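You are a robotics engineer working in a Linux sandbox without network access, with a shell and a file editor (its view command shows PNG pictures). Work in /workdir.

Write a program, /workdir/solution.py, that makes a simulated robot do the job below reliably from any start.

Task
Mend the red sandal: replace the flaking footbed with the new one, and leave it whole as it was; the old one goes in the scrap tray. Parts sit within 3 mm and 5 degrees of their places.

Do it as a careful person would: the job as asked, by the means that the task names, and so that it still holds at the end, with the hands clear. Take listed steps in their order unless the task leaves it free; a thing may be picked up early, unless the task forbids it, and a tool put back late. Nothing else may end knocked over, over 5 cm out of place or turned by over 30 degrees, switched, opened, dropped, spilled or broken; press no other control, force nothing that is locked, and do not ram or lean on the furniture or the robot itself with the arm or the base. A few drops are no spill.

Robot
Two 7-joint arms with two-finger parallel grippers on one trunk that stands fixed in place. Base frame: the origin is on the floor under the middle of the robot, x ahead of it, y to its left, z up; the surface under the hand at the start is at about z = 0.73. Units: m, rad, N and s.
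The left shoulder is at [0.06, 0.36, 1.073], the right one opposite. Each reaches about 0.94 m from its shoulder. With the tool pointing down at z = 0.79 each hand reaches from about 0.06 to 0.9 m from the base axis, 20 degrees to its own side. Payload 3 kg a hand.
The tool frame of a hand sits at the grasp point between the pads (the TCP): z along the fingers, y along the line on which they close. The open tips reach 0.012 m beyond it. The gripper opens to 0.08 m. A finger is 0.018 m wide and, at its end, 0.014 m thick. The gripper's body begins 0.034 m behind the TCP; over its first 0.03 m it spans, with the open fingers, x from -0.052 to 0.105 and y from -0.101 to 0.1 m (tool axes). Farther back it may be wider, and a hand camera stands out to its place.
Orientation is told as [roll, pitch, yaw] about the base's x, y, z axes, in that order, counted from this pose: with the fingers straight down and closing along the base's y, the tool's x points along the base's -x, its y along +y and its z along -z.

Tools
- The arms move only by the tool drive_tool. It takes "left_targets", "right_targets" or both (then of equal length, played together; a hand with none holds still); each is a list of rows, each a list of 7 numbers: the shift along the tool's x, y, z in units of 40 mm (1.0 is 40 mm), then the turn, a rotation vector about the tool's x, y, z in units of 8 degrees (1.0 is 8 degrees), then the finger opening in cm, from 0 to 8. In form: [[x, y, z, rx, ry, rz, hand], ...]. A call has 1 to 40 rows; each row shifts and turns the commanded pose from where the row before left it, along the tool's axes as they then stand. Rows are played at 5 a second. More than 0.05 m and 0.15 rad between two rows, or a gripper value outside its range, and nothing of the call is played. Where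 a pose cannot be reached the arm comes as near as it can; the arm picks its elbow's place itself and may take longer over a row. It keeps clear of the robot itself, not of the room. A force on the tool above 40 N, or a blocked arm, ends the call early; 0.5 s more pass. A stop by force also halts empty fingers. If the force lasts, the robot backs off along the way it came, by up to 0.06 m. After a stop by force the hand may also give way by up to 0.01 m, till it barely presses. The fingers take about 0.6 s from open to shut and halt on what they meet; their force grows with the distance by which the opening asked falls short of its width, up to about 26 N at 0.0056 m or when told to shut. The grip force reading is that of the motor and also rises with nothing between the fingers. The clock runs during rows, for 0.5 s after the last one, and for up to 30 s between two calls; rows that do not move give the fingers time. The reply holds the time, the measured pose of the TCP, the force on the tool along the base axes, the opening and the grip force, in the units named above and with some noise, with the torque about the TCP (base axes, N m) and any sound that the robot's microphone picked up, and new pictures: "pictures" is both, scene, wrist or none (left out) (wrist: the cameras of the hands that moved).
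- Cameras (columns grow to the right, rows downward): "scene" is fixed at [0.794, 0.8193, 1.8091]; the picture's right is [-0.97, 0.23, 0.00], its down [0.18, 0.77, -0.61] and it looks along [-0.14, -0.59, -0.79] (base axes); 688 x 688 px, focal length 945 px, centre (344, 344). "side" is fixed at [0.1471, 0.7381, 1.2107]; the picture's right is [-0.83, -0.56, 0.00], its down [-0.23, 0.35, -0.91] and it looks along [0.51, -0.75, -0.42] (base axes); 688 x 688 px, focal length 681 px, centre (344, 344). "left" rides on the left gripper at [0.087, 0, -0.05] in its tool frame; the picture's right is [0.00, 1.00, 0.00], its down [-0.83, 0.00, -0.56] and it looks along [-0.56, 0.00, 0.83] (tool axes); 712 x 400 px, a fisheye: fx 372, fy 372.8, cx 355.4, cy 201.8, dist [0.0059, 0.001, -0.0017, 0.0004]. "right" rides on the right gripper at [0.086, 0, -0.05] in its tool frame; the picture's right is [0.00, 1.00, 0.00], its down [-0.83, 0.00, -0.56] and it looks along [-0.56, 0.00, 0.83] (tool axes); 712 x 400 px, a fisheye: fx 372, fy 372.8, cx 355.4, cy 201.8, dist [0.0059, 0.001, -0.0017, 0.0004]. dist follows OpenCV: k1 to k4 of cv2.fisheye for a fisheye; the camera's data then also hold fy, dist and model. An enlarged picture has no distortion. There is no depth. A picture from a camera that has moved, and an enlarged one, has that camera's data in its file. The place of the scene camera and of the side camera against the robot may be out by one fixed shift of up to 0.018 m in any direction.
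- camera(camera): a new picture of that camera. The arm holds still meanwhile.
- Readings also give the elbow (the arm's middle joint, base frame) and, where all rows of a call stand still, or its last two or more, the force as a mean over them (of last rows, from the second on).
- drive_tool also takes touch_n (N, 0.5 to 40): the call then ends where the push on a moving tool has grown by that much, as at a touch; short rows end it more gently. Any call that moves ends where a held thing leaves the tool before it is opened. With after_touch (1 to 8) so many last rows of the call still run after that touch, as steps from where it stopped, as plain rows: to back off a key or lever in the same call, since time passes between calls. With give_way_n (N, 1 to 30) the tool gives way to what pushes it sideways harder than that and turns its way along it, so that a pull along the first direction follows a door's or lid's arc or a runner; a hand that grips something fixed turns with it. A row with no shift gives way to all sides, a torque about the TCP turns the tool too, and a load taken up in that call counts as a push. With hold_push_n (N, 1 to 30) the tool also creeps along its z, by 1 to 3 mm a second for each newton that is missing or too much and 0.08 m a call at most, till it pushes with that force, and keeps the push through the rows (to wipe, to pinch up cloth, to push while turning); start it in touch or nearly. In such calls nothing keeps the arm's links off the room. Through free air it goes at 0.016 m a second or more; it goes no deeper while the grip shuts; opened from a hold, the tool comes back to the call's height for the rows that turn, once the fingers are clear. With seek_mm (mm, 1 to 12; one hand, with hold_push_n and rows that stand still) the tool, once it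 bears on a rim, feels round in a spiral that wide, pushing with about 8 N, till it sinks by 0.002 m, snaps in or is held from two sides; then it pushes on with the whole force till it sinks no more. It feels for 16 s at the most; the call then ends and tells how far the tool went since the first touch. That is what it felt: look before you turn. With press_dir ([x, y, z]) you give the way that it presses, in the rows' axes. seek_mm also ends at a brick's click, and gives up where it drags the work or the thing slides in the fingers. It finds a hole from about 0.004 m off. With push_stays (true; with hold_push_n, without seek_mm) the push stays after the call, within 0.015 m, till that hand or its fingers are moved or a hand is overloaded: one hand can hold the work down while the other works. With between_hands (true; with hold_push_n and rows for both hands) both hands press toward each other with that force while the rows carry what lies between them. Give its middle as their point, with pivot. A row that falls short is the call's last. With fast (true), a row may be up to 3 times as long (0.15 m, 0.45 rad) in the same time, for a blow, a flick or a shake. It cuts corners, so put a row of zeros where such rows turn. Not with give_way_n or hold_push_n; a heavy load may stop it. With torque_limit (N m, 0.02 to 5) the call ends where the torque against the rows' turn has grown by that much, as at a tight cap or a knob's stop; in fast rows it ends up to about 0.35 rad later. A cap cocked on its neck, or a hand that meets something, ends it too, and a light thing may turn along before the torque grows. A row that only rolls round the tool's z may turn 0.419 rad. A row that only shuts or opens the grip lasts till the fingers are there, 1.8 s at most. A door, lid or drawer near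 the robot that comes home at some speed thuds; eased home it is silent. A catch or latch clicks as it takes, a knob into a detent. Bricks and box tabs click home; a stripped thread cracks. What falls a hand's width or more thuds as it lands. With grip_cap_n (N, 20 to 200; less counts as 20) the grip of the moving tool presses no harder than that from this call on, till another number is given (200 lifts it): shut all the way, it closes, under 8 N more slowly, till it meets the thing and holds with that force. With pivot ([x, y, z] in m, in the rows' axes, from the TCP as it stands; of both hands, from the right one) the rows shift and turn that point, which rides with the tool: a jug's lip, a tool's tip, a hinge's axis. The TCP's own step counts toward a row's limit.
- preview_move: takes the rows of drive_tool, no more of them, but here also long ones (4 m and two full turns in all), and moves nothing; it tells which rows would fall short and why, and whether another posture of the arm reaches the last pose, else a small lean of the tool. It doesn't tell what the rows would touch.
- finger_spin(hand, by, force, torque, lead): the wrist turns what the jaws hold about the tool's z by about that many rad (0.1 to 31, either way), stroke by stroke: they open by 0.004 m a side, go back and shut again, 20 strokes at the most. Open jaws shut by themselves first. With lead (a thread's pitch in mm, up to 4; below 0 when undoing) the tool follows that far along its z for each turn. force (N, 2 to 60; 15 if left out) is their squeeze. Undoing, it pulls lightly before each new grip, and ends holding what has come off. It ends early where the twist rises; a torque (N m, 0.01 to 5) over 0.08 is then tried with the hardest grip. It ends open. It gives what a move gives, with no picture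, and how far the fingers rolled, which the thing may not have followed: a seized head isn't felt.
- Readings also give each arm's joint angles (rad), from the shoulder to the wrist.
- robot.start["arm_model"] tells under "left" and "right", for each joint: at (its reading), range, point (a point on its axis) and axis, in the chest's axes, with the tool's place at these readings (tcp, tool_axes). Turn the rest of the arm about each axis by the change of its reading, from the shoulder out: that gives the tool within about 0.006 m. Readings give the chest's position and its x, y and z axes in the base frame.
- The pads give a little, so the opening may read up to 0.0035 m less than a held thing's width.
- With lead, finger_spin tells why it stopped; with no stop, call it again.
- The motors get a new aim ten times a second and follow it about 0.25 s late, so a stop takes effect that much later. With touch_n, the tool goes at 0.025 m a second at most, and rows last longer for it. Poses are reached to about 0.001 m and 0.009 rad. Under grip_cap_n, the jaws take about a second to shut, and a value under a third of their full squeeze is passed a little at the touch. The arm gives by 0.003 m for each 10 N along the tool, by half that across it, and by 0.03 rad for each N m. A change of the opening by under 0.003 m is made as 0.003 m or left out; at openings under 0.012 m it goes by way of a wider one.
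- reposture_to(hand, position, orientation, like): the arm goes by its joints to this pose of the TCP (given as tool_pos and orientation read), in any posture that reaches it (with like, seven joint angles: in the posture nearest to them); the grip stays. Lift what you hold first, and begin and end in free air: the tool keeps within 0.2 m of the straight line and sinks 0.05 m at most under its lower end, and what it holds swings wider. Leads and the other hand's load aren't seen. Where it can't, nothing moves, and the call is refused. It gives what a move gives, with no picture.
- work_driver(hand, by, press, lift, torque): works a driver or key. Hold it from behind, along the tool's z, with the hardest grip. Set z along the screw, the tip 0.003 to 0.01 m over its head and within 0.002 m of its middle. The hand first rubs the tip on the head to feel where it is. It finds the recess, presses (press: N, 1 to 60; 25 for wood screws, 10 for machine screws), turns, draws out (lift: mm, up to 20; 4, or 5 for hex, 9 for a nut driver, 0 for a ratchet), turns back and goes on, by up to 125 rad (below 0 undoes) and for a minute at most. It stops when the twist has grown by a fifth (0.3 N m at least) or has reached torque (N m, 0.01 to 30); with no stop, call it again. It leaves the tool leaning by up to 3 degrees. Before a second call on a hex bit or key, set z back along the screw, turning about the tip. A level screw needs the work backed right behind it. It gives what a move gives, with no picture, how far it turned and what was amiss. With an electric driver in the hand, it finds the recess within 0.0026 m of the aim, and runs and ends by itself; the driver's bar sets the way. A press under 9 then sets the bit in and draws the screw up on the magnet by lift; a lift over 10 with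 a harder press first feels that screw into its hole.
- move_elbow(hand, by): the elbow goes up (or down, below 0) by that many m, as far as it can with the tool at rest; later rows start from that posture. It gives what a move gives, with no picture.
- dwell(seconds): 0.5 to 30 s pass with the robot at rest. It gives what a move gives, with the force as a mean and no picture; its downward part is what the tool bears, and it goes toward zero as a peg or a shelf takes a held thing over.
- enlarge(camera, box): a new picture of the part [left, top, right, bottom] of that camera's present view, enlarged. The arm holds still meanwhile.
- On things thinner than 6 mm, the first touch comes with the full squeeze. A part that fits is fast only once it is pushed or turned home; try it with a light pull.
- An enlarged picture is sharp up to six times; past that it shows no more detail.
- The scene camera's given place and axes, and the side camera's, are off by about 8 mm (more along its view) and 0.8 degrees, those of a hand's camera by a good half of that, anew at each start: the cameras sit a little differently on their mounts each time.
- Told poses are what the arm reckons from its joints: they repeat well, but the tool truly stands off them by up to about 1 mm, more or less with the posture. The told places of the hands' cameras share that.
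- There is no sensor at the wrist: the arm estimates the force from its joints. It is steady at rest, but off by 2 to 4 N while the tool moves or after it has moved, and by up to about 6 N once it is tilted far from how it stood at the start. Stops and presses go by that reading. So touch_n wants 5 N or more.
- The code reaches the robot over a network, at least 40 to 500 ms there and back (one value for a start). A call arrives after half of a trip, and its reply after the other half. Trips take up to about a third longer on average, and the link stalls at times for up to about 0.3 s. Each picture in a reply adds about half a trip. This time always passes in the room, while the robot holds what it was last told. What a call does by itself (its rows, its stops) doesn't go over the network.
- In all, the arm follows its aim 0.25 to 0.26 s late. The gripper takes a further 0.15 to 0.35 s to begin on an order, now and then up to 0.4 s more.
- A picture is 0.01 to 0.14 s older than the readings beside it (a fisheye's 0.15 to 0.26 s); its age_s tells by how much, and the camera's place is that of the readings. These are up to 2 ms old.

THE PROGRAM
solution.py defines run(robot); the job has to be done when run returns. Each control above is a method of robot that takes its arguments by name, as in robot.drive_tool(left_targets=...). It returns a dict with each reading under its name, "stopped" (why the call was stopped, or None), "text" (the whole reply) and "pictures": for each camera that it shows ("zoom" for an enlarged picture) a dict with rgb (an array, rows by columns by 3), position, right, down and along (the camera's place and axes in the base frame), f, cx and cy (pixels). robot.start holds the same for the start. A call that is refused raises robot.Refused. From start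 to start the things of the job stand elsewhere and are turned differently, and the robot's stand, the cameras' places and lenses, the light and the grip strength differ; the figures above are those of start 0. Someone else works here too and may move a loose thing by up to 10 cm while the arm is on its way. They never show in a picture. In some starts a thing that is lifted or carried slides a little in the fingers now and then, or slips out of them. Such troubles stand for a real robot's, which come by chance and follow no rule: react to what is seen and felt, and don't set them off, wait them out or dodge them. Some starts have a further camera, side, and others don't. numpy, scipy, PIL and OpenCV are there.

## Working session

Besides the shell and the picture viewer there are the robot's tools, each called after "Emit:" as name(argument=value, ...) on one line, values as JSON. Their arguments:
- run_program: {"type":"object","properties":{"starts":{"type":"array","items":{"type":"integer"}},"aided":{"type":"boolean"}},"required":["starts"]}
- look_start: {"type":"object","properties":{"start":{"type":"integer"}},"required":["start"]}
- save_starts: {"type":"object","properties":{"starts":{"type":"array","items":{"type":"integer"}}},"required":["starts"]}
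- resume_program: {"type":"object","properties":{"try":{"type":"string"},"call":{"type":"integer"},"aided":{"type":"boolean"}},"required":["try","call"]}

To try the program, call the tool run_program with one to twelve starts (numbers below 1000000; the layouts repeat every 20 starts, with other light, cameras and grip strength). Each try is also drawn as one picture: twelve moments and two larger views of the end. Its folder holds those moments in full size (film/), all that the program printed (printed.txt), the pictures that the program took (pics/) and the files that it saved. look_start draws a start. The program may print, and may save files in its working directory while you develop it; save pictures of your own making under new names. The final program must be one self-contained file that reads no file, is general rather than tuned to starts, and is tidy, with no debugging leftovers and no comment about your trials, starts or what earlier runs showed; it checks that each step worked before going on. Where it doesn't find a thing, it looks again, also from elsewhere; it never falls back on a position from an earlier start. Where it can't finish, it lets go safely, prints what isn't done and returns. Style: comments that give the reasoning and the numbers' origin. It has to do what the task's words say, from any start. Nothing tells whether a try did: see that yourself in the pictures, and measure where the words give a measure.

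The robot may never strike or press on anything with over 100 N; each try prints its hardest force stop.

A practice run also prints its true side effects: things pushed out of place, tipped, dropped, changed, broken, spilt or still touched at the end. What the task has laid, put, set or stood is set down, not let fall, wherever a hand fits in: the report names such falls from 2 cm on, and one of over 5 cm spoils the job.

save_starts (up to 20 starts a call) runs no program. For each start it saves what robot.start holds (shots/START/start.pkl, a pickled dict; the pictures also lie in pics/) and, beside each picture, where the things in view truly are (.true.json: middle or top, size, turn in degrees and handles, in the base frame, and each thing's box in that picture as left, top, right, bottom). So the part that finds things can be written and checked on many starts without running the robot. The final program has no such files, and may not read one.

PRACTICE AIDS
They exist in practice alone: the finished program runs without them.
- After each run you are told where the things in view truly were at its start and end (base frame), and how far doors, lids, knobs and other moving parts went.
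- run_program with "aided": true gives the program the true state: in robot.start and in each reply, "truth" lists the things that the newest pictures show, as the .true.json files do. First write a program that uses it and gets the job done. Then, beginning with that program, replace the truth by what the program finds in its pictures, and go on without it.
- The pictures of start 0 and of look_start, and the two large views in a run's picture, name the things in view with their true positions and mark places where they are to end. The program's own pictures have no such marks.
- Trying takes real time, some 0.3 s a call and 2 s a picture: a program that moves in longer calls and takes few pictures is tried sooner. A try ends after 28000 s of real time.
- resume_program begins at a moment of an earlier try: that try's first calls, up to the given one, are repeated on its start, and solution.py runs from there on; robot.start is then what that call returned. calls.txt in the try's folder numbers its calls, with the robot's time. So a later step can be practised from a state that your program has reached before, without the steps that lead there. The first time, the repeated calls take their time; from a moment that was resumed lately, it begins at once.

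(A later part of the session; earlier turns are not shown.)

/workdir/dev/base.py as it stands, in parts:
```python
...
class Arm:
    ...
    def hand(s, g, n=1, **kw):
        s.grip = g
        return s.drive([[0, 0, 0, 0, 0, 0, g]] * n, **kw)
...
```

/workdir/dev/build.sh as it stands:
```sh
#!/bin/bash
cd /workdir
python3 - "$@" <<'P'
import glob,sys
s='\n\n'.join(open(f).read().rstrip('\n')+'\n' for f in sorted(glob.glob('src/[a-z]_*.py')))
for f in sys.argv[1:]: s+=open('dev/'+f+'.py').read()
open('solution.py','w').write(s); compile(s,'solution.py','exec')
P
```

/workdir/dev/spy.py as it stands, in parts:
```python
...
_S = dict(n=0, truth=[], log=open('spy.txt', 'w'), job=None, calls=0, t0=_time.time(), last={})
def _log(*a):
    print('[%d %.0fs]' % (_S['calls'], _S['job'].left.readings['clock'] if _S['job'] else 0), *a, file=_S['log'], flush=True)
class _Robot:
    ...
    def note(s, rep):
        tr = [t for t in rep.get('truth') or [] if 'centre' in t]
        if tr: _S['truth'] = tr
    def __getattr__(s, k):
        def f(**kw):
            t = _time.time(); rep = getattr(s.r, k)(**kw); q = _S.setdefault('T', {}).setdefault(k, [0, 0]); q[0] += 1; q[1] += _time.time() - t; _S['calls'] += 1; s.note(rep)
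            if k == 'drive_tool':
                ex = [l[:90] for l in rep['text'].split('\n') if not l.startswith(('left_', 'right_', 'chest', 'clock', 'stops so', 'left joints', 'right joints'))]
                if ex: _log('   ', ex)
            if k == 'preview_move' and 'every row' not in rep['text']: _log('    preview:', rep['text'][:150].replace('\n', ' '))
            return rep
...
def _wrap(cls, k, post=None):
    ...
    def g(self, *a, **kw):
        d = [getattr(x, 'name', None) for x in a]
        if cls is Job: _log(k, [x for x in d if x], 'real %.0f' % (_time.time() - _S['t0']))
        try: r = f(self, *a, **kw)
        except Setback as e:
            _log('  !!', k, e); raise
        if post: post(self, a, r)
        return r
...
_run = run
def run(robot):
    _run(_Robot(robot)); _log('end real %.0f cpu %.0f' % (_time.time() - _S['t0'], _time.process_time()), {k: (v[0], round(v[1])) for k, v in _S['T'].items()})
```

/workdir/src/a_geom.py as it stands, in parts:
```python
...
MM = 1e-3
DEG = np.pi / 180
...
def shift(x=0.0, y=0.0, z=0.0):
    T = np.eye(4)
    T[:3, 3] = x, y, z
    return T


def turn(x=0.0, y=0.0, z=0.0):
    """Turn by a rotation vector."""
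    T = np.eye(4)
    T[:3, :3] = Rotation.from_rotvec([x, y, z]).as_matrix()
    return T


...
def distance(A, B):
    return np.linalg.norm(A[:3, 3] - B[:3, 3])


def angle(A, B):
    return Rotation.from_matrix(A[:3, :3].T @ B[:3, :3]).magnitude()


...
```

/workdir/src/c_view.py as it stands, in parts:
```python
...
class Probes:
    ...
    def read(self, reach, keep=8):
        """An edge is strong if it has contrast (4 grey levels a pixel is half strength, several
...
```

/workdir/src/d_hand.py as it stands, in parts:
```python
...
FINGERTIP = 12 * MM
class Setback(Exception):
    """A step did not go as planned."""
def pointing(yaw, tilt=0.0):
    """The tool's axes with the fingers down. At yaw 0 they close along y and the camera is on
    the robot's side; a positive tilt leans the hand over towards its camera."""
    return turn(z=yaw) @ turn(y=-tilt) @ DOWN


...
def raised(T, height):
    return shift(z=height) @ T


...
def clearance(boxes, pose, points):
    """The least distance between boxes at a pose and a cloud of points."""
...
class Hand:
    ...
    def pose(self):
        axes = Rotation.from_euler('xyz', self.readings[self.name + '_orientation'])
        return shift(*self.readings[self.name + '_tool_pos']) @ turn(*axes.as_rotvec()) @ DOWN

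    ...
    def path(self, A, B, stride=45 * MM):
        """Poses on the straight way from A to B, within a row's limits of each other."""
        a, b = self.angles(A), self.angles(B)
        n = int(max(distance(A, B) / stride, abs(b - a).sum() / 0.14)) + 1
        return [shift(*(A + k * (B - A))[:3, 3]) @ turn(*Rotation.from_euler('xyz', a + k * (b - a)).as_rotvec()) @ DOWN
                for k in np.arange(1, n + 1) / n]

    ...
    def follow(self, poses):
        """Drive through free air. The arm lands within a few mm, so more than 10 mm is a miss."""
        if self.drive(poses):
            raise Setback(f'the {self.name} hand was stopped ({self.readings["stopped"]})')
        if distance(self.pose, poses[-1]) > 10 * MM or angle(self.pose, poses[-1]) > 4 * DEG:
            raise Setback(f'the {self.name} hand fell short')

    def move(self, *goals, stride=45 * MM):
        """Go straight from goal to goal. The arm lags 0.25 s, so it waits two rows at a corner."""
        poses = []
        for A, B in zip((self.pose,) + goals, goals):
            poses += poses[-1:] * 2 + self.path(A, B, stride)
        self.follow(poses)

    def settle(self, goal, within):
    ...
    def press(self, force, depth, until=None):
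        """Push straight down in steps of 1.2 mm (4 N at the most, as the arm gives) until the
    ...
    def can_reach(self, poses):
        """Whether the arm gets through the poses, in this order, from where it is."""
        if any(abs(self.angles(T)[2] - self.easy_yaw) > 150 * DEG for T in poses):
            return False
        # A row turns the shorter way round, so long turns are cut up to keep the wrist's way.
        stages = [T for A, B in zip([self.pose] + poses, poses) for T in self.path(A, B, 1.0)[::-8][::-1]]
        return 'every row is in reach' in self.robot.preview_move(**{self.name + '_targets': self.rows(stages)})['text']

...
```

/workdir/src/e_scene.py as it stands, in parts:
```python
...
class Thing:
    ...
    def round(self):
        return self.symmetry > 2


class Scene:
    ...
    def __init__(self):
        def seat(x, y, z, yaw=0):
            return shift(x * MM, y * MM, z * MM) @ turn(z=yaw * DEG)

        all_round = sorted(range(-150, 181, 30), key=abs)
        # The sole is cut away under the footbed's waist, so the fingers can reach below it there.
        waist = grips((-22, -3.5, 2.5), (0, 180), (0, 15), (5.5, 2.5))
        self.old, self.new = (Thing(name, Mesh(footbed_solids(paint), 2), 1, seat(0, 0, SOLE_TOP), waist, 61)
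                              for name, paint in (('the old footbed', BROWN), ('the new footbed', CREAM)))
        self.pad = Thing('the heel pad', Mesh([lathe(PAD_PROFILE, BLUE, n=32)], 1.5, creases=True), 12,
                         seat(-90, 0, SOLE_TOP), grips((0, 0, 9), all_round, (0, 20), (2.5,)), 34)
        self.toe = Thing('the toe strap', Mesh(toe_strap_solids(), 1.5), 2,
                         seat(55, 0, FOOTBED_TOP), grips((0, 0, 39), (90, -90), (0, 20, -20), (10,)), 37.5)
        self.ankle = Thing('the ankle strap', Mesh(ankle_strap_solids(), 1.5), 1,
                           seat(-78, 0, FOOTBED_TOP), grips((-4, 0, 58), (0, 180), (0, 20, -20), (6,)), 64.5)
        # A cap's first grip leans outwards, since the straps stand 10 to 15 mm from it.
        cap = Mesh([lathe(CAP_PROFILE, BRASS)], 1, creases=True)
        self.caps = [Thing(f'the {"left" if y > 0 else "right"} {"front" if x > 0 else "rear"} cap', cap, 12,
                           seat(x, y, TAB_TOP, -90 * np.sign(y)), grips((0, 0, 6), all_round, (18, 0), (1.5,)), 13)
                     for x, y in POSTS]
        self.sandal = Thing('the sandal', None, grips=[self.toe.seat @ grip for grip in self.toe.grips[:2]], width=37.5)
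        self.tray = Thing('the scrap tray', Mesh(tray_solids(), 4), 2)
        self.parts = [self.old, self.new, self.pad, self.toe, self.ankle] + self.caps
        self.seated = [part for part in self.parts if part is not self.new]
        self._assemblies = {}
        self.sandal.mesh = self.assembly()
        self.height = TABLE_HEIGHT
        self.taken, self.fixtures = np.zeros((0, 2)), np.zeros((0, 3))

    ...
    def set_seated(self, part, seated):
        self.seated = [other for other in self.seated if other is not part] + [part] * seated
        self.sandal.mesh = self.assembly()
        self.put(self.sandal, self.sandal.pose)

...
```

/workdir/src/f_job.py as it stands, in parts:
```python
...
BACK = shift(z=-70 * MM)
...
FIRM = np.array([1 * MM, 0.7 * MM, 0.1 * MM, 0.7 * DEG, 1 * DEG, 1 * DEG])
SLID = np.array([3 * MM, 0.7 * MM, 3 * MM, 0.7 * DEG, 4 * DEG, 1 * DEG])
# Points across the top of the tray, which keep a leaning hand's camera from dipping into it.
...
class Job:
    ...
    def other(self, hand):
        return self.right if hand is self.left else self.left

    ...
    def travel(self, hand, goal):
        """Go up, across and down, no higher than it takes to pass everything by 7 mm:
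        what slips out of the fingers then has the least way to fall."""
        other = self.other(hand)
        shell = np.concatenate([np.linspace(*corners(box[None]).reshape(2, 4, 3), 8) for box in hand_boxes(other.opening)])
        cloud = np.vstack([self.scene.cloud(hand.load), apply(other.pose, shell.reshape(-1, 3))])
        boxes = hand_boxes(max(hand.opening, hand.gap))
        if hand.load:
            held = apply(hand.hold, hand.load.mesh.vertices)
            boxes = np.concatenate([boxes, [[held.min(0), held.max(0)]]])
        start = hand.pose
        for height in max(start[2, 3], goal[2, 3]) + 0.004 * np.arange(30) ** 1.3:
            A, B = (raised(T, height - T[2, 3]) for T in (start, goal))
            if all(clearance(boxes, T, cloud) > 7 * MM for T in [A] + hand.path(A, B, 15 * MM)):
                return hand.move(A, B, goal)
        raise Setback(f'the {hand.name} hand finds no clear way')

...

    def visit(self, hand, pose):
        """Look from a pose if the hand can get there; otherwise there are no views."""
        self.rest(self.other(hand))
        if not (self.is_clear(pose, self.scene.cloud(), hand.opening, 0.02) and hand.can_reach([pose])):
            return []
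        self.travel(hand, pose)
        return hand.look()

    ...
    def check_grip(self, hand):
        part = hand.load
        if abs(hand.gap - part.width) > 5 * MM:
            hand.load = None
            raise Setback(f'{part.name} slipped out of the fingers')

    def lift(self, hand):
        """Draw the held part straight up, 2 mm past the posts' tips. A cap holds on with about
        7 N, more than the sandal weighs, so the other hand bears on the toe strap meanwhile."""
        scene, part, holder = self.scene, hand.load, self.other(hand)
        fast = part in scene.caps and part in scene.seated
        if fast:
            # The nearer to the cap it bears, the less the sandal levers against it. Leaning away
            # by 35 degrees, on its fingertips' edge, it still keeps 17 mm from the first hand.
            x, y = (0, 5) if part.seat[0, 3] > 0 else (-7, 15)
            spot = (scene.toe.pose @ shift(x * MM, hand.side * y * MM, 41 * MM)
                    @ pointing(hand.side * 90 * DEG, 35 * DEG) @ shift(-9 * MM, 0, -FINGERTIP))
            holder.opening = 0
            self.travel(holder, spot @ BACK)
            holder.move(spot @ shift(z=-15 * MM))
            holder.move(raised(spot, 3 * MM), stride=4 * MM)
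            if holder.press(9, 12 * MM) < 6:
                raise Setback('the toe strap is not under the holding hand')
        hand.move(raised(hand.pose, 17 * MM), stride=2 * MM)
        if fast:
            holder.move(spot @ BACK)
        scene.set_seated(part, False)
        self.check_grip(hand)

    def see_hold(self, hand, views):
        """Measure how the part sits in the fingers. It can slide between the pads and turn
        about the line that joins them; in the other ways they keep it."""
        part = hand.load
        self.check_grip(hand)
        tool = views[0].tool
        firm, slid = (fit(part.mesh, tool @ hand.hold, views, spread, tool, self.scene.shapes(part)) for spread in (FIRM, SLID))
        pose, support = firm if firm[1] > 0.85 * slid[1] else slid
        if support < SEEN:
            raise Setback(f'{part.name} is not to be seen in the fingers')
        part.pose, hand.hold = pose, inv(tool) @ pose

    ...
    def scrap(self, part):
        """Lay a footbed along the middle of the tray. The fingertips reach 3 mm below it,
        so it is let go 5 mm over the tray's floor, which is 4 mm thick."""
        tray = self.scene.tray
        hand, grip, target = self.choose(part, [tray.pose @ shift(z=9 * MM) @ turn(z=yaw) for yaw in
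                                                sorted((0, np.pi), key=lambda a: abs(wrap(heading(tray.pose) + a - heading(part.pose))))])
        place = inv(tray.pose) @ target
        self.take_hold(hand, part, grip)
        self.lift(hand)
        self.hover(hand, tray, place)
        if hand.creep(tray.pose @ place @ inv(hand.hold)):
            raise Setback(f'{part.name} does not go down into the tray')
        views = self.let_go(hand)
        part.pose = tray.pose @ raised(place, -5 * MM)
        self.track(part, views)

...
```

```bash
cd /workdir; cat > dev/ed.py <<'E'
def sub(f,a,b):
    s=open('/workdir/src/'+f).read(); assert s.count(a)==1,(f,a,s.count(a)); open('/workdir/src/'+f,'w').write(s.replace(a,b))
def between(f,a,b,new):
    s=open('/workdir/src/'+f).read(); assert s.count(a)==1,(f,a,s.count(a)); i=s.index(a); j=s.index(b,i+1); open('/workdir/src/'+f,'w').write(s[:i]+new+s[j:])
E
python3 - <<'E'
exec(open('/workdir/dev/ed.py').read())
between('f_job.py',"        start = hand.pose\n","    def visit",'''        start, margin = hand.pose, (7 if hand.load else 15) * MM
        for height in min(start[2, 3], goal[2, 3]) + 0.004 * np.arange(36) ** 1.3:
            A, B = (raised(T, max(height - T[2, 3], 0)) for T in (start, goal))
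            if all(clearance(boxes, T, cloud) > margin for T in [A] + hand.path(A, B, 15 * MM)):
                return hand.move(A, B, goal)
        raise Setback(f'the {hand.name} hand finds no clear way')

    def rest(self, hand):
        """Take an idle hand up and to its own side."""
        home = shift(0.38, hand.side * 0.34, self.scene.height + 0.28) @ pointing(hand.easy_yaw)
        if distance(hand.pose, home) > 0.02:
            self.travel(hand, home)

''')
sub('d_hand.py',"""            poses += poses[-1:] * 2 + self.path(A, B, stride)
""","""            if distance(A, B) + angle(A, B) > 1e-6:
                poses += poses[-1:] * 2 + self.path(A, B, stride)
""")
sub('d_hand.py',"        self.follow(poses)\n","        self.follow(poses or [self.pose])\n")
between('f_job.py',"    def lift(self","    def see_hold",'''    def hold_down(self, holder, cap):
        """Bear on the toe strap with shut fingertips, leaning away from the hand at the cap.
        The nearer to the cap, the less the sandal levers; the first spot leaves 12 mm between the hands."""
        x, y = (0, -6) if cap.seat[0, 3] > 0 else (-7, 8)
        holder.opening = 0
        for away in (0, 8, 16):
            spot = (self.scene.toe.pose @ shift(x * MM, holder.side * (away - y) * MM, 41 * MM)
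                    @ pointing(-holder.side * 90 * DEG, 35 * DEG) @ shift(-9 * MM, 0, -FINGERTIP))
            if holder.can_reach([spot @ BACK, spot]):
                self.travel(holder, spot @ BACK)
                holder.move(spot @ shift(z=-15 * MM))
                holder.move(raised(spot, 2 * MM), stride=4 * MM)
                if holder.press(9, 12 * MM) > 6:
                    return
                break
        raise Setback('the sandal cannot be held down')

    def lift(self, hand):
        """Draw the held part straight up, 2 mm past the posts' tips. A cap holds on with about
        10 N, more than the sandal weighs, so the other hand holds the sandal down meanwhile."""
        scene, part, holder = self.scene, hand.load, self.other(hand)
        fast = part in scene.caps and part in scene.seated
        if fast:
            self.hold_down(holder, part)
        hand.move(raised(hand.pose, 17 * MM), stride=2 * MM)
        scene.set_seated(part, False)
        if fast:
            holder.move(holder.pose @ BACK)
            self.rest(holder)
        self.check_grip(hand)

''')
sub('e_scene.py',"(0, 180), (0, 15), (5.5, 2.5))","(0, 180), (0, 15), (9, 1.5))")
sub('f_job.py',"tray.pose @ shift(z=9 * MM) @ turn(z=yaw)","tray.pose @ shift(z=15 * MM) @ turn(z=yaw)")
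sub('f_job.py',"raised(place, -5 * MM)","raised(place, -11 * MM)")
sub('f_job.py',"SLID = np.array([3 * MM, 0.7 * MM, 3 * MM,","SLID = np.array([3 * MM, 0.7 * MM, 4 * MM,")
s=open('/workdir/dev/spy.py').read()
s=s.replace("ex = [l[:90]","ex = [l[:260]")
s=s.replace("""        if tr: _S['truth'] = tr
""","""        if tr: _S['truth'] = tr
        if 'right_elbow' in rep: _S['elb'] = [min(_S.get('elb', [0, 0])[0], rep['right_elbow'][1]), max(_S.get('elb', [0, 0])[1], rep['left_elbow'][1])]
        for t in tr:
            if t['name'] in ('scrap tray', 'leaflet'):
                o = _S['last'].get(t['name']); _S['last'][t['name']] = t['centre']
                if o and np.linalg.norm(np.subtract(o, t['centre'])) > 0.0015: _log('   ## moved', t['name'], o, t['centre'])
""")
s=s.replace("_log('  !!', k, e); raise","_log('  !!', k, e); _log('     gaps', [round(h.gap * 1000, 1) for h in _S['job'].hands], [np.round(h.pose[:3, 3], 3) for h in _S['job'].hands]); raise")
s=s.replace("for k, v in _S['T'].items()})","for k, v in _S['T'].items()}, 'elbows', _S['elb'])")
s=s.replace("""    _run(_Robot(robot));""","""    r = _Robot(robot); _run(r)
    for c in ('scene', 'left', 'right'): r.camera(camera=c)
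   """)
open('/workdir/dev/spy.py','w').write(s)
E
tail -5 dev/spy.py; dev/build.sh spy
```

```text
_run = run
def run(robot):
    r = _Robot(robot); _run(r)
    for c in ('scene', 'left', 'right'): r.camera(camera=c)
    _log('end real %.0f cpu %.0f' % (_time.time() - _S['t0'], _time.process_time()), {k: (v[0], round(v[1])) for k, v in _S['T'].items()}, 'elbows', _S['elb'])
```

Emit:
run_program(starts=[21,22,23,24,25,26,27,28,29,30,31,32], aided=true)

```text
start 21: the program ran to its end; ended at 453 s after 259 calls; force stops 0; side effects: rs pad is still touched; picture: runs/014_start21/film.png
truly, at the start (base frame, m): red sandal sole middle [0.614, -0.073, 0.747], turned -103.0 degrees; new footbed middle [0.672, 0.19, 0.748], turned 0.0 degrees; heel pad middle [0.634, 0.015, 0.757], turned -103.0 degrees; toe strap middle [0.602, -0.126, 0.775], turned -103.0 degrees; ankle strap middle [0.631, 0.003, 0.786], turned -103.0 degrees; brass cap middle [0.545, -0.113, 0.763], turned -103.0 degrees; brass cap middle [0.658, -0.139, 0.763], turned -103.0 degrees; brass cap middle [0.58, -0.003, 0.763], turned -103.0 degrees; brass cap middle [0.675, -0.025, 0.763], turned -103.0 degrees; flaking footbed middle [0.614, -0.073, 0.751], turned -103.0 degrees; scrap tray top [0.641, -0.385, 0.734], turned -103.0 degrees; scrap tray middle [0.641, -0.385, 0.745], turned -103.0 degrees; leaflet middle [0.94, -0.093, 0.863], turned -91.0 degrees
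truly, at the end (base frame, m): red sandal sole middle [0.503, 0.0, 0.747], turned -1.0 degrees; new footbed middle [0.503, -0.001, 0.751], turned -1.0 degrees; heel pad middle [0.413, 0.001, 0.757], turned -1.0 degrees; toe strap middle [0.715, -0.046, 0.751], turned 0.0 degrees; ankle strap middle [0.325, 0.075, 0.762], turned -1.0 degrees; brass cap middle [0.551, -0.106, 0.736], turned -1.0 degrees; brass cap middle [0.564, 0.106, 0.736], turned -1.0 degrees; brass cap middle [0.416, -0.092, 0.736], turned 0.0 degrees; brass cap middle [0.415, 0.091, 0.736], turned -1.0 degrees; flaking footbed middle [0.637, -0.398, 0.736], turned -14.0 degrees; scrap tray top [0.641, -0.385, 0.734], turned -103.0 degrees; scrap tray middle [0.641, -0.385, 0.745], turned -103.0 degrees
Not done: the heel pad does not go down on its seat

start 22: the program ran to its end; ended at 785 s after 427 calls; force stops 0; side effects: none; picture: runs/014_start22/film.png
truly, at the start (base frame, m): red sandal sole middle [0.614, 0.106, 0.747], turned -121.0 degrees; new footbed middle [0.672, 0.34, 0.748], turned 0.0 degrees; heel pad middle [0.661, 0.184, 0.757], turned -121.0 degrees; toe strap middle [0.586, 0.059, 0.775], turned -121.0 degrees; ankle strap middle [0.654, 0.173, 0.786], turned -121.0 degrees; brass cap middle [0.536, 0.089, 0.763], turned -121.0 degrees; brass cap middle [0.636, 0.029, 0.763], turned -121.0 degrees; brass cap middle [0.603, 0.183, 0.763], turned -121.0 degrees; brass cap middle [0.687, 0.133, 0.763], turned -121.0 degrees; flaking footbed middle [0.614, 0.106, 0.751], turned -121.0 degrees; scrap tray top [0.581, -0.23, 0.734], turned -78.0 degrees; scrap tray middle [0.581, -0.23, 0.745], turned -78.0 degrees; leaflet middle [0.909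, 0.026, 0.863], turned -94.0 degrees
truly, at the end (base frame, m): red sandal sole middle [0.611, 0.108, 0.747], turned -120.0 degrees; new footbed middle [0.611, 0.108, 0.751], turned -120.0 degrees; heel pad middle [0.655, 0.186, 0.757], turned -125.0 degrees; toe strap middle [0.584, 0.061, 0.775], turned -120.0 degrees; ankle strap middle [0.65, 0.176, 0.786], turned -119.0 degrees; brass cap middle [0.534, 0.089, 0.763], turned -93.0 degrees; brass cap middle [0.634, 0.031, 0.763], turned -121.0 degrees; brass cap middle [0.599, 0.185, 0.763], turned -120.0 degrees; brass cap middle [0.684, 0.136, 0.763], turned -120.0 degrees; flaking footbed middle [0.581, -0.231, 0.736], turned 11.0 degrees; scrap tray top [0.581, -0.23, 0.734], turned -78.0 degrees; scrap tray middle [0.581, -0.23, 0.745], turned -78.0 degrees

start 23: the program ran to its end; ended at 775 s after 429 calls; force stops 0; side effects: none; picture: runs/014_start23/film.png
truly, at the start (base frame, m): red sandal sole middle [0.671, 0.091, 0.747], turned -90.0 degrees; new footbed middle [0.672, 0.34, 0.748], turned 0.0 degrees; heel pad middle [0.671, 0.182, 0.757], turned -90.0 degrees; toe strap middle [0.671, 0.037, 0.775], turned -90.0 degrees; ankle strap middle [0.671, 0.169, 0.786], turned -90.0 degrees; brass cap middle [0.613, 0.036, 0.763], turned -90.0 degrees; brass cap middle [0.729, 0.037, 0.763], turned -90.0 degrees; brass cap middle [0.622, 0.151, 0.763], turned -90.0 degrees; brass cap middle [0.72, 0.152, 0.763], turned -90.0 degrees; flaking footbed middle [0.671, 0.092, 0.751], turned -90.0 degrees; scrap tray top [0.665, -0.249, 0.734], turned -79.0 degrees; scrap tray middle [0.665, -0.249, 0.745], turned -79.0 degrees
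truly, at the end (base frame, m): red sandal sole middle [0.667, 0.092, 0.747], turned -88.0 degrees; new footbed middle [0.667, 0.093, 0.751], turned -87.0 degrees; heel pad middle [0.662, 0.182, 0.757], turned -83.0 degrees; toe strap middle [0.67, 0.037, 0.775], turned -88.0 degrees; ankle strap middle [0.663, 0.17, 0.786], turned -87.0 degrees; brass cap middle [0.612, 0.035, 0.763], turned -87.0 degrees; brass cap middle [0.728, 0.04, 0.763], turned -88.0 degrees; brass cap middle [0.616, 0.15, 0.763], turned -88.0 degrees; brass cap middle [0.714, 0.154, 0.763], turned -87.0 degrees; flaking footbed middle [0.664, -0.252, 0.736], turned 12.0 degrees; scrap tray top [0.665, -0.249, 0.734], turned -79.0 degrees; scrap tray middle [0.665, -0.249, 0.745], turned -79.0 degrees

start 24: the program ran to its end; ended at 703 s after 429 calls; force stops 0; side effects: none; picture: runs/014_start24/film.png
truly, at the start (base frame, m): red sandal sole middle [0.548, -0.086, 0.747], turned -63.0 degrees; new footbed middle [0.622, 0.24, 0.748], turned 0.0 degrees; heel pad middle [0.507, -0.006, 0.757], turned -63.0 degrees; toe strap middle [0.573, -0.135, 0.775], turned -63.0 degrees; ankle strap middle [0.513, -0.016, 0.786], turned -63.0 degrees; brass cap middle [0.521, -0.161, 0.763], turned -63.0 degrees; brass cap middle [0.625, -0.108, 0.763], turned -63.0 degrees; brass cap middle [0.477, -0.054, 0.763], turned -63.0 degrees; brass cap middle [0.564, -0.01, 0.763], turned -63.0 degrees; flaking footbed middle [0.548, -0.086, 0.751], turned -63.0 degrees; scrap tray top [0.673, -0.357, 0.734], turned -87.0 degrees; scrap tray middle [0.673, -0.357, 0.745], turned -87.0 degrees; leaflet middle [0.87, 0.044, 0.863], turned -89.0 degrees
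truly, at the end (base frame, m): red sandal sole middle [0.546, -0.087, 0.747], turned -62.0 degrees; new footbed middle [0.546, -0.086, 0.751], turned -62.0 degrees; heel pad middle [0.503, -0.008, 0.757], turned -59.0 degrees; toe strap middle [0.572, -0.135, 0.775], turned -62.0 degrees; ankle strap middle [0.509, -0.019, 0.786], turned -61.0 degrees; brass cap middle [0.521, -0.163, 0.763], turned -61.0 degrees; brass cap middle [0.623, -0.108, 0.763], turned -62.0 degrees; brass cap middle [0.475, -0.057, 0.763], turned -63.0 degrees; brass cap middle [0.561, -0.011, 0.763], turned -62.0 degrees; flaking footbed middle [0.672, -0.362, 0.736], turned 2.0 degrees; scrap tray top [0.673, -0.351, 0.734], turned -87.0 degrees; scrap tray middle [0.673, -0.351, 0.745], turned -87.0 degrees

start 25: the program ran to its end; ended at 392 s after 235 calls; force stops 0; side effects: rs footbed is still touched; picture: runs/014_start25/film.png
truly, at the start (base frame, m): red sandal sole middle [0.688, -0.039, 0.747], turned -55.0 degrees; new footbed middle [0.822, 0.29, 0.748], turned 0.0 degrees; heel pad middle [0.636, 0.035, 0.757], turned -55.0 degrees; toe strap middle [0.719, -0.084, 0.775], turned -55.0 degrees; ankle strap middle [0.643, 0.025, 0.786], turned -55.0 degrees; brass cap middle [0.671, -0.117, 0.763], turned -55.0 degrees; brass cap middle [0.767, -0.051, 0.763], turned -55.0 degrees; brass cap middle [0.613, -0.017, 0.763], turned -55.0 degrees; brass cap middle [0.694, 0.039, 0.763], turned -55.0 degrees; flaking footbed middle [0.688, -0.039, 0.751], turned -55.0 degrees; scrap tray top [0.813, -0.316, 0.734], turned -97.0 degrees; scrap tray middle [0.813, -0.316, 0.745], turned -97.0 degrees
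truly, at the end (base frame, m): red sandal sole middle [0.591, 0.0, 0.745], turned -1.0 degrees; new footbed middle [0.596, 0.109, 0.779], turned -2.0 degrees; heel pad middle [0.581, 0.135, 0.737], turned -2.0 degrees; toe strap middle [0.476, -0.15, 0.751], turned -1.0 degrees; ankle strap middle [0.492, 0.166, 0.767], turned -1.0 degrees; brass cap middle [0.61, -0.091, 0.736], turned -1.0 degrees; brass cap middle [0.61, 0.09, 0.736], turned -1.0 degrees; brass cap middle [0.55, -0.091, 0.736], turned -1.0 degrees; brass cap middle [0.49, 0.076, 0.736], turned -2.0 degrees; flaking footbed middle [0.812, -0.319, 0.736], turned -8.0 degrees; scrap tray top [0.813, -0.316, 0.734], turned -97.0 degrees
Not done: the new footbed is not to be seen in the fingers

start 26: the program ran to its end; ended at 61 s after 35 calls; force stops 0; side effects: none; picture: runs/014_start26/film.png
truly, at the start (base frame, m): red sandal sole middle [0.502, 0.025, 0.747], turned -95.0 degrees; new footbed middle [0.622, 0.34, 0.748], turned 0.0 degrees; heel pad middle [0.51, 0.114, 0.757], turned -95.0 degrees; toe strap middle [0.498, -0.03, 0.775], turned -95.0 degrees; ankle strap middle [0.509, 0.102, 0.786], turned -95.0 degrees; brass cap middle [0.44, -0.025, 0.763], turned -95.0 degrees; brass cap middle [0.556, -0.035, 0.763], turned -95.0 degrees; brass cap middle [0.459, 0.089, 0.763], turned -95.0 degrees; brass cap middle [0.556, 0.08, 0.763], turned -95.0 degrees; flaking footbed middle [0.502, 0.025, 0.751], turned -95.0 degrees; scrap tray top [0.613, -0.249, 0.734], turned -101.0 degrees; scrap tray middle [0.613, -0.249, 0.745], turned -101.0 degrees; leaflet middle [0.875, 0.112, 0.863], turned -85.0 degrees
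truly, at the end (base frame, m): red sandal sole middle [0.502, 0.025, 0.747], turned -95.0 degrees; new footbed middle [0.622, 0.34, 0.748], turned 0.0 degrees; heel pad middle [0.51, 0.114, 0.757], turned -95.0 degrees; toe strap middle [0.498, -0.03, 0.775], turned -95.0 degrees; ankle strap middle [0.509, 0.102, 0.786], turned -95.0 degrees; brass cap middle [0.44, -0.025, 0.763], turned -95.0 degrees; brass cap middle [0.556, -0.035, 0.763], turned -95.0 degrees; brass cap middle [0.459, 0.089, 0.763], turned -95.0 degrees; brass cap middle [0.556, 0.08, 0.763], turned -95.0 degrees; flaking footbed middle [0.502, 0.025, 0.751], turned -95.0 degrees; scrap tray top [0.613, -0.249, 0.734], turned -101.0 degrees; scrap tray middle [0.613, -0.249, 0.745], turned -101.0 degrees; leaflet middle [0.875, 0.112, 0.863], turned -85.0 degrees
Not done: the scrap tray is not where it was

start 27: the program ran to its end; ended at 600 s after 424 calls; force stops 0; side effects: none; picture: runs/014_start27/film.png
truly, at the start (base frame, m): red sandal sole middle [0.545, -0.096, 0.747], turned -127.0 degrees; new footbed middle [0.622, 0.19, 0.748], turned 0.0 degrees; heel pad middle [0.599, -0.024, 0.757], turned -127.0 degrees; toe strap middle [0.511, -0.14, 0.775], turned -127.0 degrees; ankle strap middle [0.592, -0.034, 0.786], turned -127.0 degrees; brass cap middle [0.465, -0.105, 0.763], turned -127.0 degrees; brass cap middle [0.558, -0.175, 0.763], turned -127.0 degrees; brass cap middle [0.542, -0.019, 0.763], turned -127.0 degrees; brass cap middle [0.62, -0.078, 0.763], turned -127.0 degrees; flaking footbed middle [0.545, -0.096, 0.751], turned -127.0 degrees; scrap tray top [0.564, -0.371, 0.734], turned -86.0 degrees; scrap tray middle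 [0.564, -0.371, 0.745], turned -86.0 degrees
truly, at the end (base frame, m): red sandal sole middle [0.543, -0.095, 0.747], turned -125.0 degrees; new footbed middle [0.543, -0.095, 0.751], turned -125.0 degrees; heel pad middle [0.593, -0.021, 0.757], turned -133.0 degrees; toe strap middle [0.512, -0.14, 0.775], turned -126.0 degrees; ankle strap middle [0.587, -0.031, 0.786], turned -125.0 degrees; brass cap middle [0.464, -0.107, 0.763], turned -125.0 degrees; brass cap middle [0.559, -0.173, 0.763], turned -126.0 degrees; brass cap middle [0.538, -0.018, 0.763], turned -126.0 degrees; brass cap middle [0.618, -0.074, 0.763], turned -125.0 degrees; flaking footbed middle [0.564, -0.373, 0.736], turned 3.0 degrees; scrap tray top [0.564, -0.371, 0.734], turned -86.0 degrees; scrap tray middle [0.564, -0.371, 0.745], turned -86.0 degrees

start 28: the program ran to its end; ended at 38 s after 16 calls; force stops 0; side effects: none; picture: runs/014_start28/film.png
truly, at the start (base frame, m): red sandal sole middle [0.443, 0.11, 0.747], turned -47.0 degrees; new footbed middle [0.622, 0.34, 0.748], turned 0.0 degrees; heel pad middle [0.381, 0.175, 0.757], turned -47.0 degrees; toe strap middle [0.481, 0.07, 0.775], turned -47.0 degrees; ankle strap middle [0.39, 0.167, 0.786], turned -47.0 degrees; brass cap middle [0.439, 0.03, 0.763], turned -47.0 degrees; brass cap middle [0.523, 0.11, 0.763], turned -47.0 degrees; brass cap middle [0.366, 0.12, 0.763], turned -47.0 degrees; brass cap middle [0.438, 0.187, 0.763], turned -47.0 degrees; flaking footbed middle [0.443, 0.11, 0.751], turned -47.0 degrees; scrap tray top [0.535, -0.226, 0.734], turned -73.0 degrees; scrap tray middle [0.535, -0.226, 0.745], turned -73.0 degrees; leaflet middle [0.889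, 0.199, 0.863], turned -93.0 degrees
truly, at the end (base frame, m): red sandal sole middle [0.443, 0.11, 0.747], turned -47.0 degrees; new footbed middle [0.622, 0.34, 0.748], turned 0.0 degrees; heel pad middle [0.381, 0.175, 0.757], turned -47.0 degrees; toe strap middle [0.481, 0.07, 0.775], turned -47.0 degrees; ankle strap middle [0.39, 0.167, 0.786], turned -47.0 degrees; brass cap middle [0.439, 0.03, 0.763], turned -47.0 degrees; brass cap middle [0.523, 0.11, 0.763], turned -47.0 degrees; brass cap middle [0.366, 0.12, 0.763], turned -47.0 degrees; brass cap middle [0.438, 0.187, 0.763], turned -47.0 degrees; flaking footbed middle [0.443, 0.11, 0.751], turned -47.0 degrees; scrap tray top [0.535, -0.226, 0.734], turned -73.0 degrees; scrap tray middle [0.535, -0.226, 0.745], turned -73.0 degrees
Not done: the right hand was stopped (stopped in row 13 (right hand): the arm was blocked (forearm on something outside); the commanded pose is now the measured one)

start 29: the program ran to its end; ended at 382 s after 215 calls; force stops 0; side effects: rs worn is still touched; scrap tray is still touched; picture: runs/014_start29/film.png
truly, at the start (base frame, m): red sandal sole middle [0.554, 0.012, 0.747], turned -55.0 degrees; new footbed middle [0.672, 0.24, 0.748], turned 0.0 degrees; heel pad middle [0.502, 0.086, 0.757], turned -55.0 degrees; toe strap middle [0.586, -0.032, 0.775], turned -55.0 degrees; ankle strap middle [0.509, 0.076, 0.786], turned -55.0 degrees; brass cap middle [0.538, -0.066, 0.763], turned -55.0 degrees; brass cap middle [0.633, 0.001, 0.763], turned -55.0 degrees; brass cap middle [0.479, 0.033, 0.763], turned -55.0 degrees; brass cap middle [0.559, 0.09, 0.763], turned -55.0 degrees; flaking footbed middle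 [0.554, 0.012, 0.751], turned -55.0 degrees; scrap tray top [0.614, -0.335, 0.734], turned -103.0 degrees; scrap tray middle [0.614, -0.335, 0.745], turned -103.0 degrees
truly, at the end (base frame, m): red sandal sole middle [0.5, 0.001, 0.747], turned -1.0 degrees; new footbed middle [0.672, 0.24, 0.748], turned 0.0 degrees; heel pad middle [0.34, 0.045, 0.737], turned -4.0 degrees; toe strap middle [0.7, -0.03, 0.751], turned -1.0 degrees; ankle strap middle [0.325, -0.075, 0.762], turned -1.0 degrees; brass cap middle [0.595, -0.09, 0.736], turned -1.0 degrees; brass cap middle [0.52, 0.091, 0.736], turned -2.0 degrees; brass cap middle [0.46, -0.09, 0.736], turned -1.0 degrees; brass cap middle [0.416, 0.09, 0.736], turned 0.0 degrees; flaking footbed middle [0.612, -0.343, 0.744], turned -15.0 degrees; scrap tray top [0.614, -0.335, 0.734], turned -103.0 degrees; scrap tray middle [0.614, -0.335, 0.745], turned -103.0 degrees
Not done: the old footbed does not go down into the tray

start 30: the program ran to its end; ended at 174 s after 93 calls; force stops 0; side effects: rs cap1 is still touched; picture: runs/014_start30/film.png
truly, at the start (base frame, m): red sandal sole middle [0.505, 0.047, 0.747], turned -112.0 degrees; new footbed middle [0.622, 0.34, 0.748], turned 0.0 degrees; heel pad middle [0.539, 0.13, 0.757], turned -112.0 degrees; toe strap middle [0.485, -0.004, 0.775], turned -112.0 degrees; ankle strap middle [0.534, 0.119, 0.786], turned -112.0 degrees; brass cap middle [0.431, 0.018, 0.763], turned -112.0 degrees; brass cap middle [0.539, -0.026, 0.763], turned -112.0 degrees; brass cap middle [0.482, 0.121, 0.763], turned -112.0 degrees; brass cap middle [0.573, 0.084, 0.763], turned -112.0 degrees; flaking footbed middle [0.505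, 0.047, 0.751], turned -112.0 degrees; scrap tray top [0.618, -0.223, 0.734], turned -95.0 degrees; scrap tray middle [0.618, -0.223, 0.745], turned -95.0 degrees; leaflet middle [0.878, 0.132, 0.863], turned -90.0 degrees
truly, at the end (base frame, m): red sandal sole middle [0.5, 0.012, 0.747], turned -2.0 degrees; new footbed middle [0.622, 0.34, 0.748], turned 0.0 degrees; heel pad middle [0.41, 0.016, 0.757], turned -7.0 degrees; toe strap middle [0.555, 0.01, 0.775], turned -1.0 degrees; ankle strap middle [0.423, 0.015, 0.786], turned -2.0 degrees; brass cap middle [0.553, -0.048, 0.763], turned -2.0 degrees; brass cap middle [0.557, 0.068, 0.763], turned -2.0 degrees; brass cap middle [0.439, -0.035, 0.763], turned -2.0 degrees; brass cap middle [0.416, 0.107, 0.736], turned -1.0 degrees; flaking footbed middle [0.5, 0.012, 0.751], turned -2.0 degrees; scrap tray top [0.618, -0.223, 0.734], turned -95.0 degrees; scrap tray middle [0.618, -0.223, 0.745], turned -95.0 degrees; leaflet middle [0.878, 0.132, 0.863], turned -90.0 degrees
Not done: the sandal cannot be held down

start 31: the program ran to its end; ended at 530 s after 270 calls; force stops 0; side effects: rs toe strap is still touched; picture: runs/014_start31/film.png
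truly, at the start (base frame, m): red sandal sole middle [0.474, -0.029, 0.747], turned -140.0 degrees; new footbed middle [0.622, 0.29, 0.748], turned 0.0 degrees; heel pad middle [0.543, 0.029, 0.757], turned -140.0 degrees; toe strap middle [0.432, -0.064, 0.775], turned -140.0 degrees; ankle strap middle [0.534, 0.022, 0.786], turned -140.0 degrees; brass cap middle [0.395, -0.019, 0.763], turned -140.0 degrees; brass cap middle [0.469, -0.108, 0.763], turned -140.0 degrees; brass cap middle [0.489, 0.048, 0.763], turned -140.0 degrees; brass cap middle [0.552, -0.027, 0.763], turned -140.0 degrees; flaking footbed middle [0.474, -0.028, 0.751], turned -140.0 degrees; scrap tray top [0.58, -0.314, 0.734], turned -89.0 degrees; scrap tray middle [0.58, -0.314, 0.745], turned -89.0 degrees; leaflet middle [0.874, 0.085, 0.863], turned -93.0 degrees
truly, at the end (base frame, m): red sandal sole middle [0.5, 0.002, 0.747], turned -3.0 degrees; new footbed middle [0.5, 0.001, 0.751], turned -3.0 degrees; heel pad middle [0.41, 0.006, 0.757], turned -10.0 degrees; toe strap middle [0.739, -0.011, 0.751], turned -3.0 degrees; ankle strap middle [0.31, -0.03, 0.762], turned -3.0 degrees; brass cap middle [0.595, -0.09, 0.736], turned -2.0 degrees; brass cap middle [0.55, 0.105, 0.736], turned -3.0 degrees; brass cap middle [0.474, -0.074, 0.736], turned -4.0 degrees; brass cap middle [0.475, 0.09, 0.736], turned -3.0 degrees; flaking footbed middle [0.582, -0.319, 0.736], turned -1.0 degrees; scrap tray top [0.58, -0.307, 0.734], turned -89.0 degrees; leaflet middle [0.874, 0.085, 0.863], turned -93.0 degrees; scrap tray middle [0.58, -0.307, 0.745], turned -89.0 degrees
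Not done: something is in the way at the toe strap

start 32: the program ran to its end; ended at 449 s after 268 calls; force stops 1, the hardest at 40 N; side effects: rs pad is still touched; picture: runs/014_start32/film.png
truly, at the start (base frame, m): red sandal sole middle [0.612, 0.008, 0.747], turned -124.0 degrees; new footbed middle [0.622, 0.29, 0.748], turned 0.0 degrees; heel pad middle [0.662, 0.083, 0.757], turned -124.0 degrees; toe strap middle [0.581, -0.038, 0.775], turned -124.0 degrees; ankle strap middle [0.656, 0.073, 0.786], turned -124.0 degrees; brass cap middle [0.533, -0.005, 0.763], turned -124.0 degrees; brass cap middle [0.63, -0.07, 0.763], turned -124.0 degrees; brass cap middle [0.605, 0.085, 0.763], turned -124.0 degrees; brass cap middle [0.686, 0.03, 0.763], turned -124.0 degrees; flaking footbed middle [0.612, 0.008, 0.751], turned -124.0 degrees; scrap tray top [0.585, -0.301, 0.734], turned -105.0 degrees; scrap tray middle [0.585, -0.301, 0.745], turned -105.0 degrees; leaflet middle [0.88, 0.05, 0.863], turned -89.0 degrees
truly, at the end (base frame, m): red sandal sole middle [0.499, 0.001, 0.747], turned 0.0 degrees; new footbed middle [0.499, 0.001, 0.751], turned 0.0 degrees; heel pad middle [0.409, 0.002, 0.757], turned -14.0 degrees; toe strap middle [0.7, 0.0, 0.751], turned 0.0 degrees; ankle strap middle [0.31, 0.045, 0.762], turned -1.0 degrees; brass cap middle [0.594, -0.09, 0.736], turned 90.0 degrees; brass cap middle [0.534, 0.105, 0.736], turned -1.0 degrees; brass cap middle [0.399, -0.075, 0.736], turned 0.0 degrees; brass cap middle [0.475, 0.089, 0.736], turned 0.0 degrees; flaking footbed middle [0.584, -0.305, 0.736], turned -16.0 degrees; scrap tray top [0.585, -0.301, 0.734], turned -105.0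 degrees; scrap tray middle [0.585, -0.301, 0.745], turned -105.0 degrees
Not done: the heel pad does not go down on its seat
```

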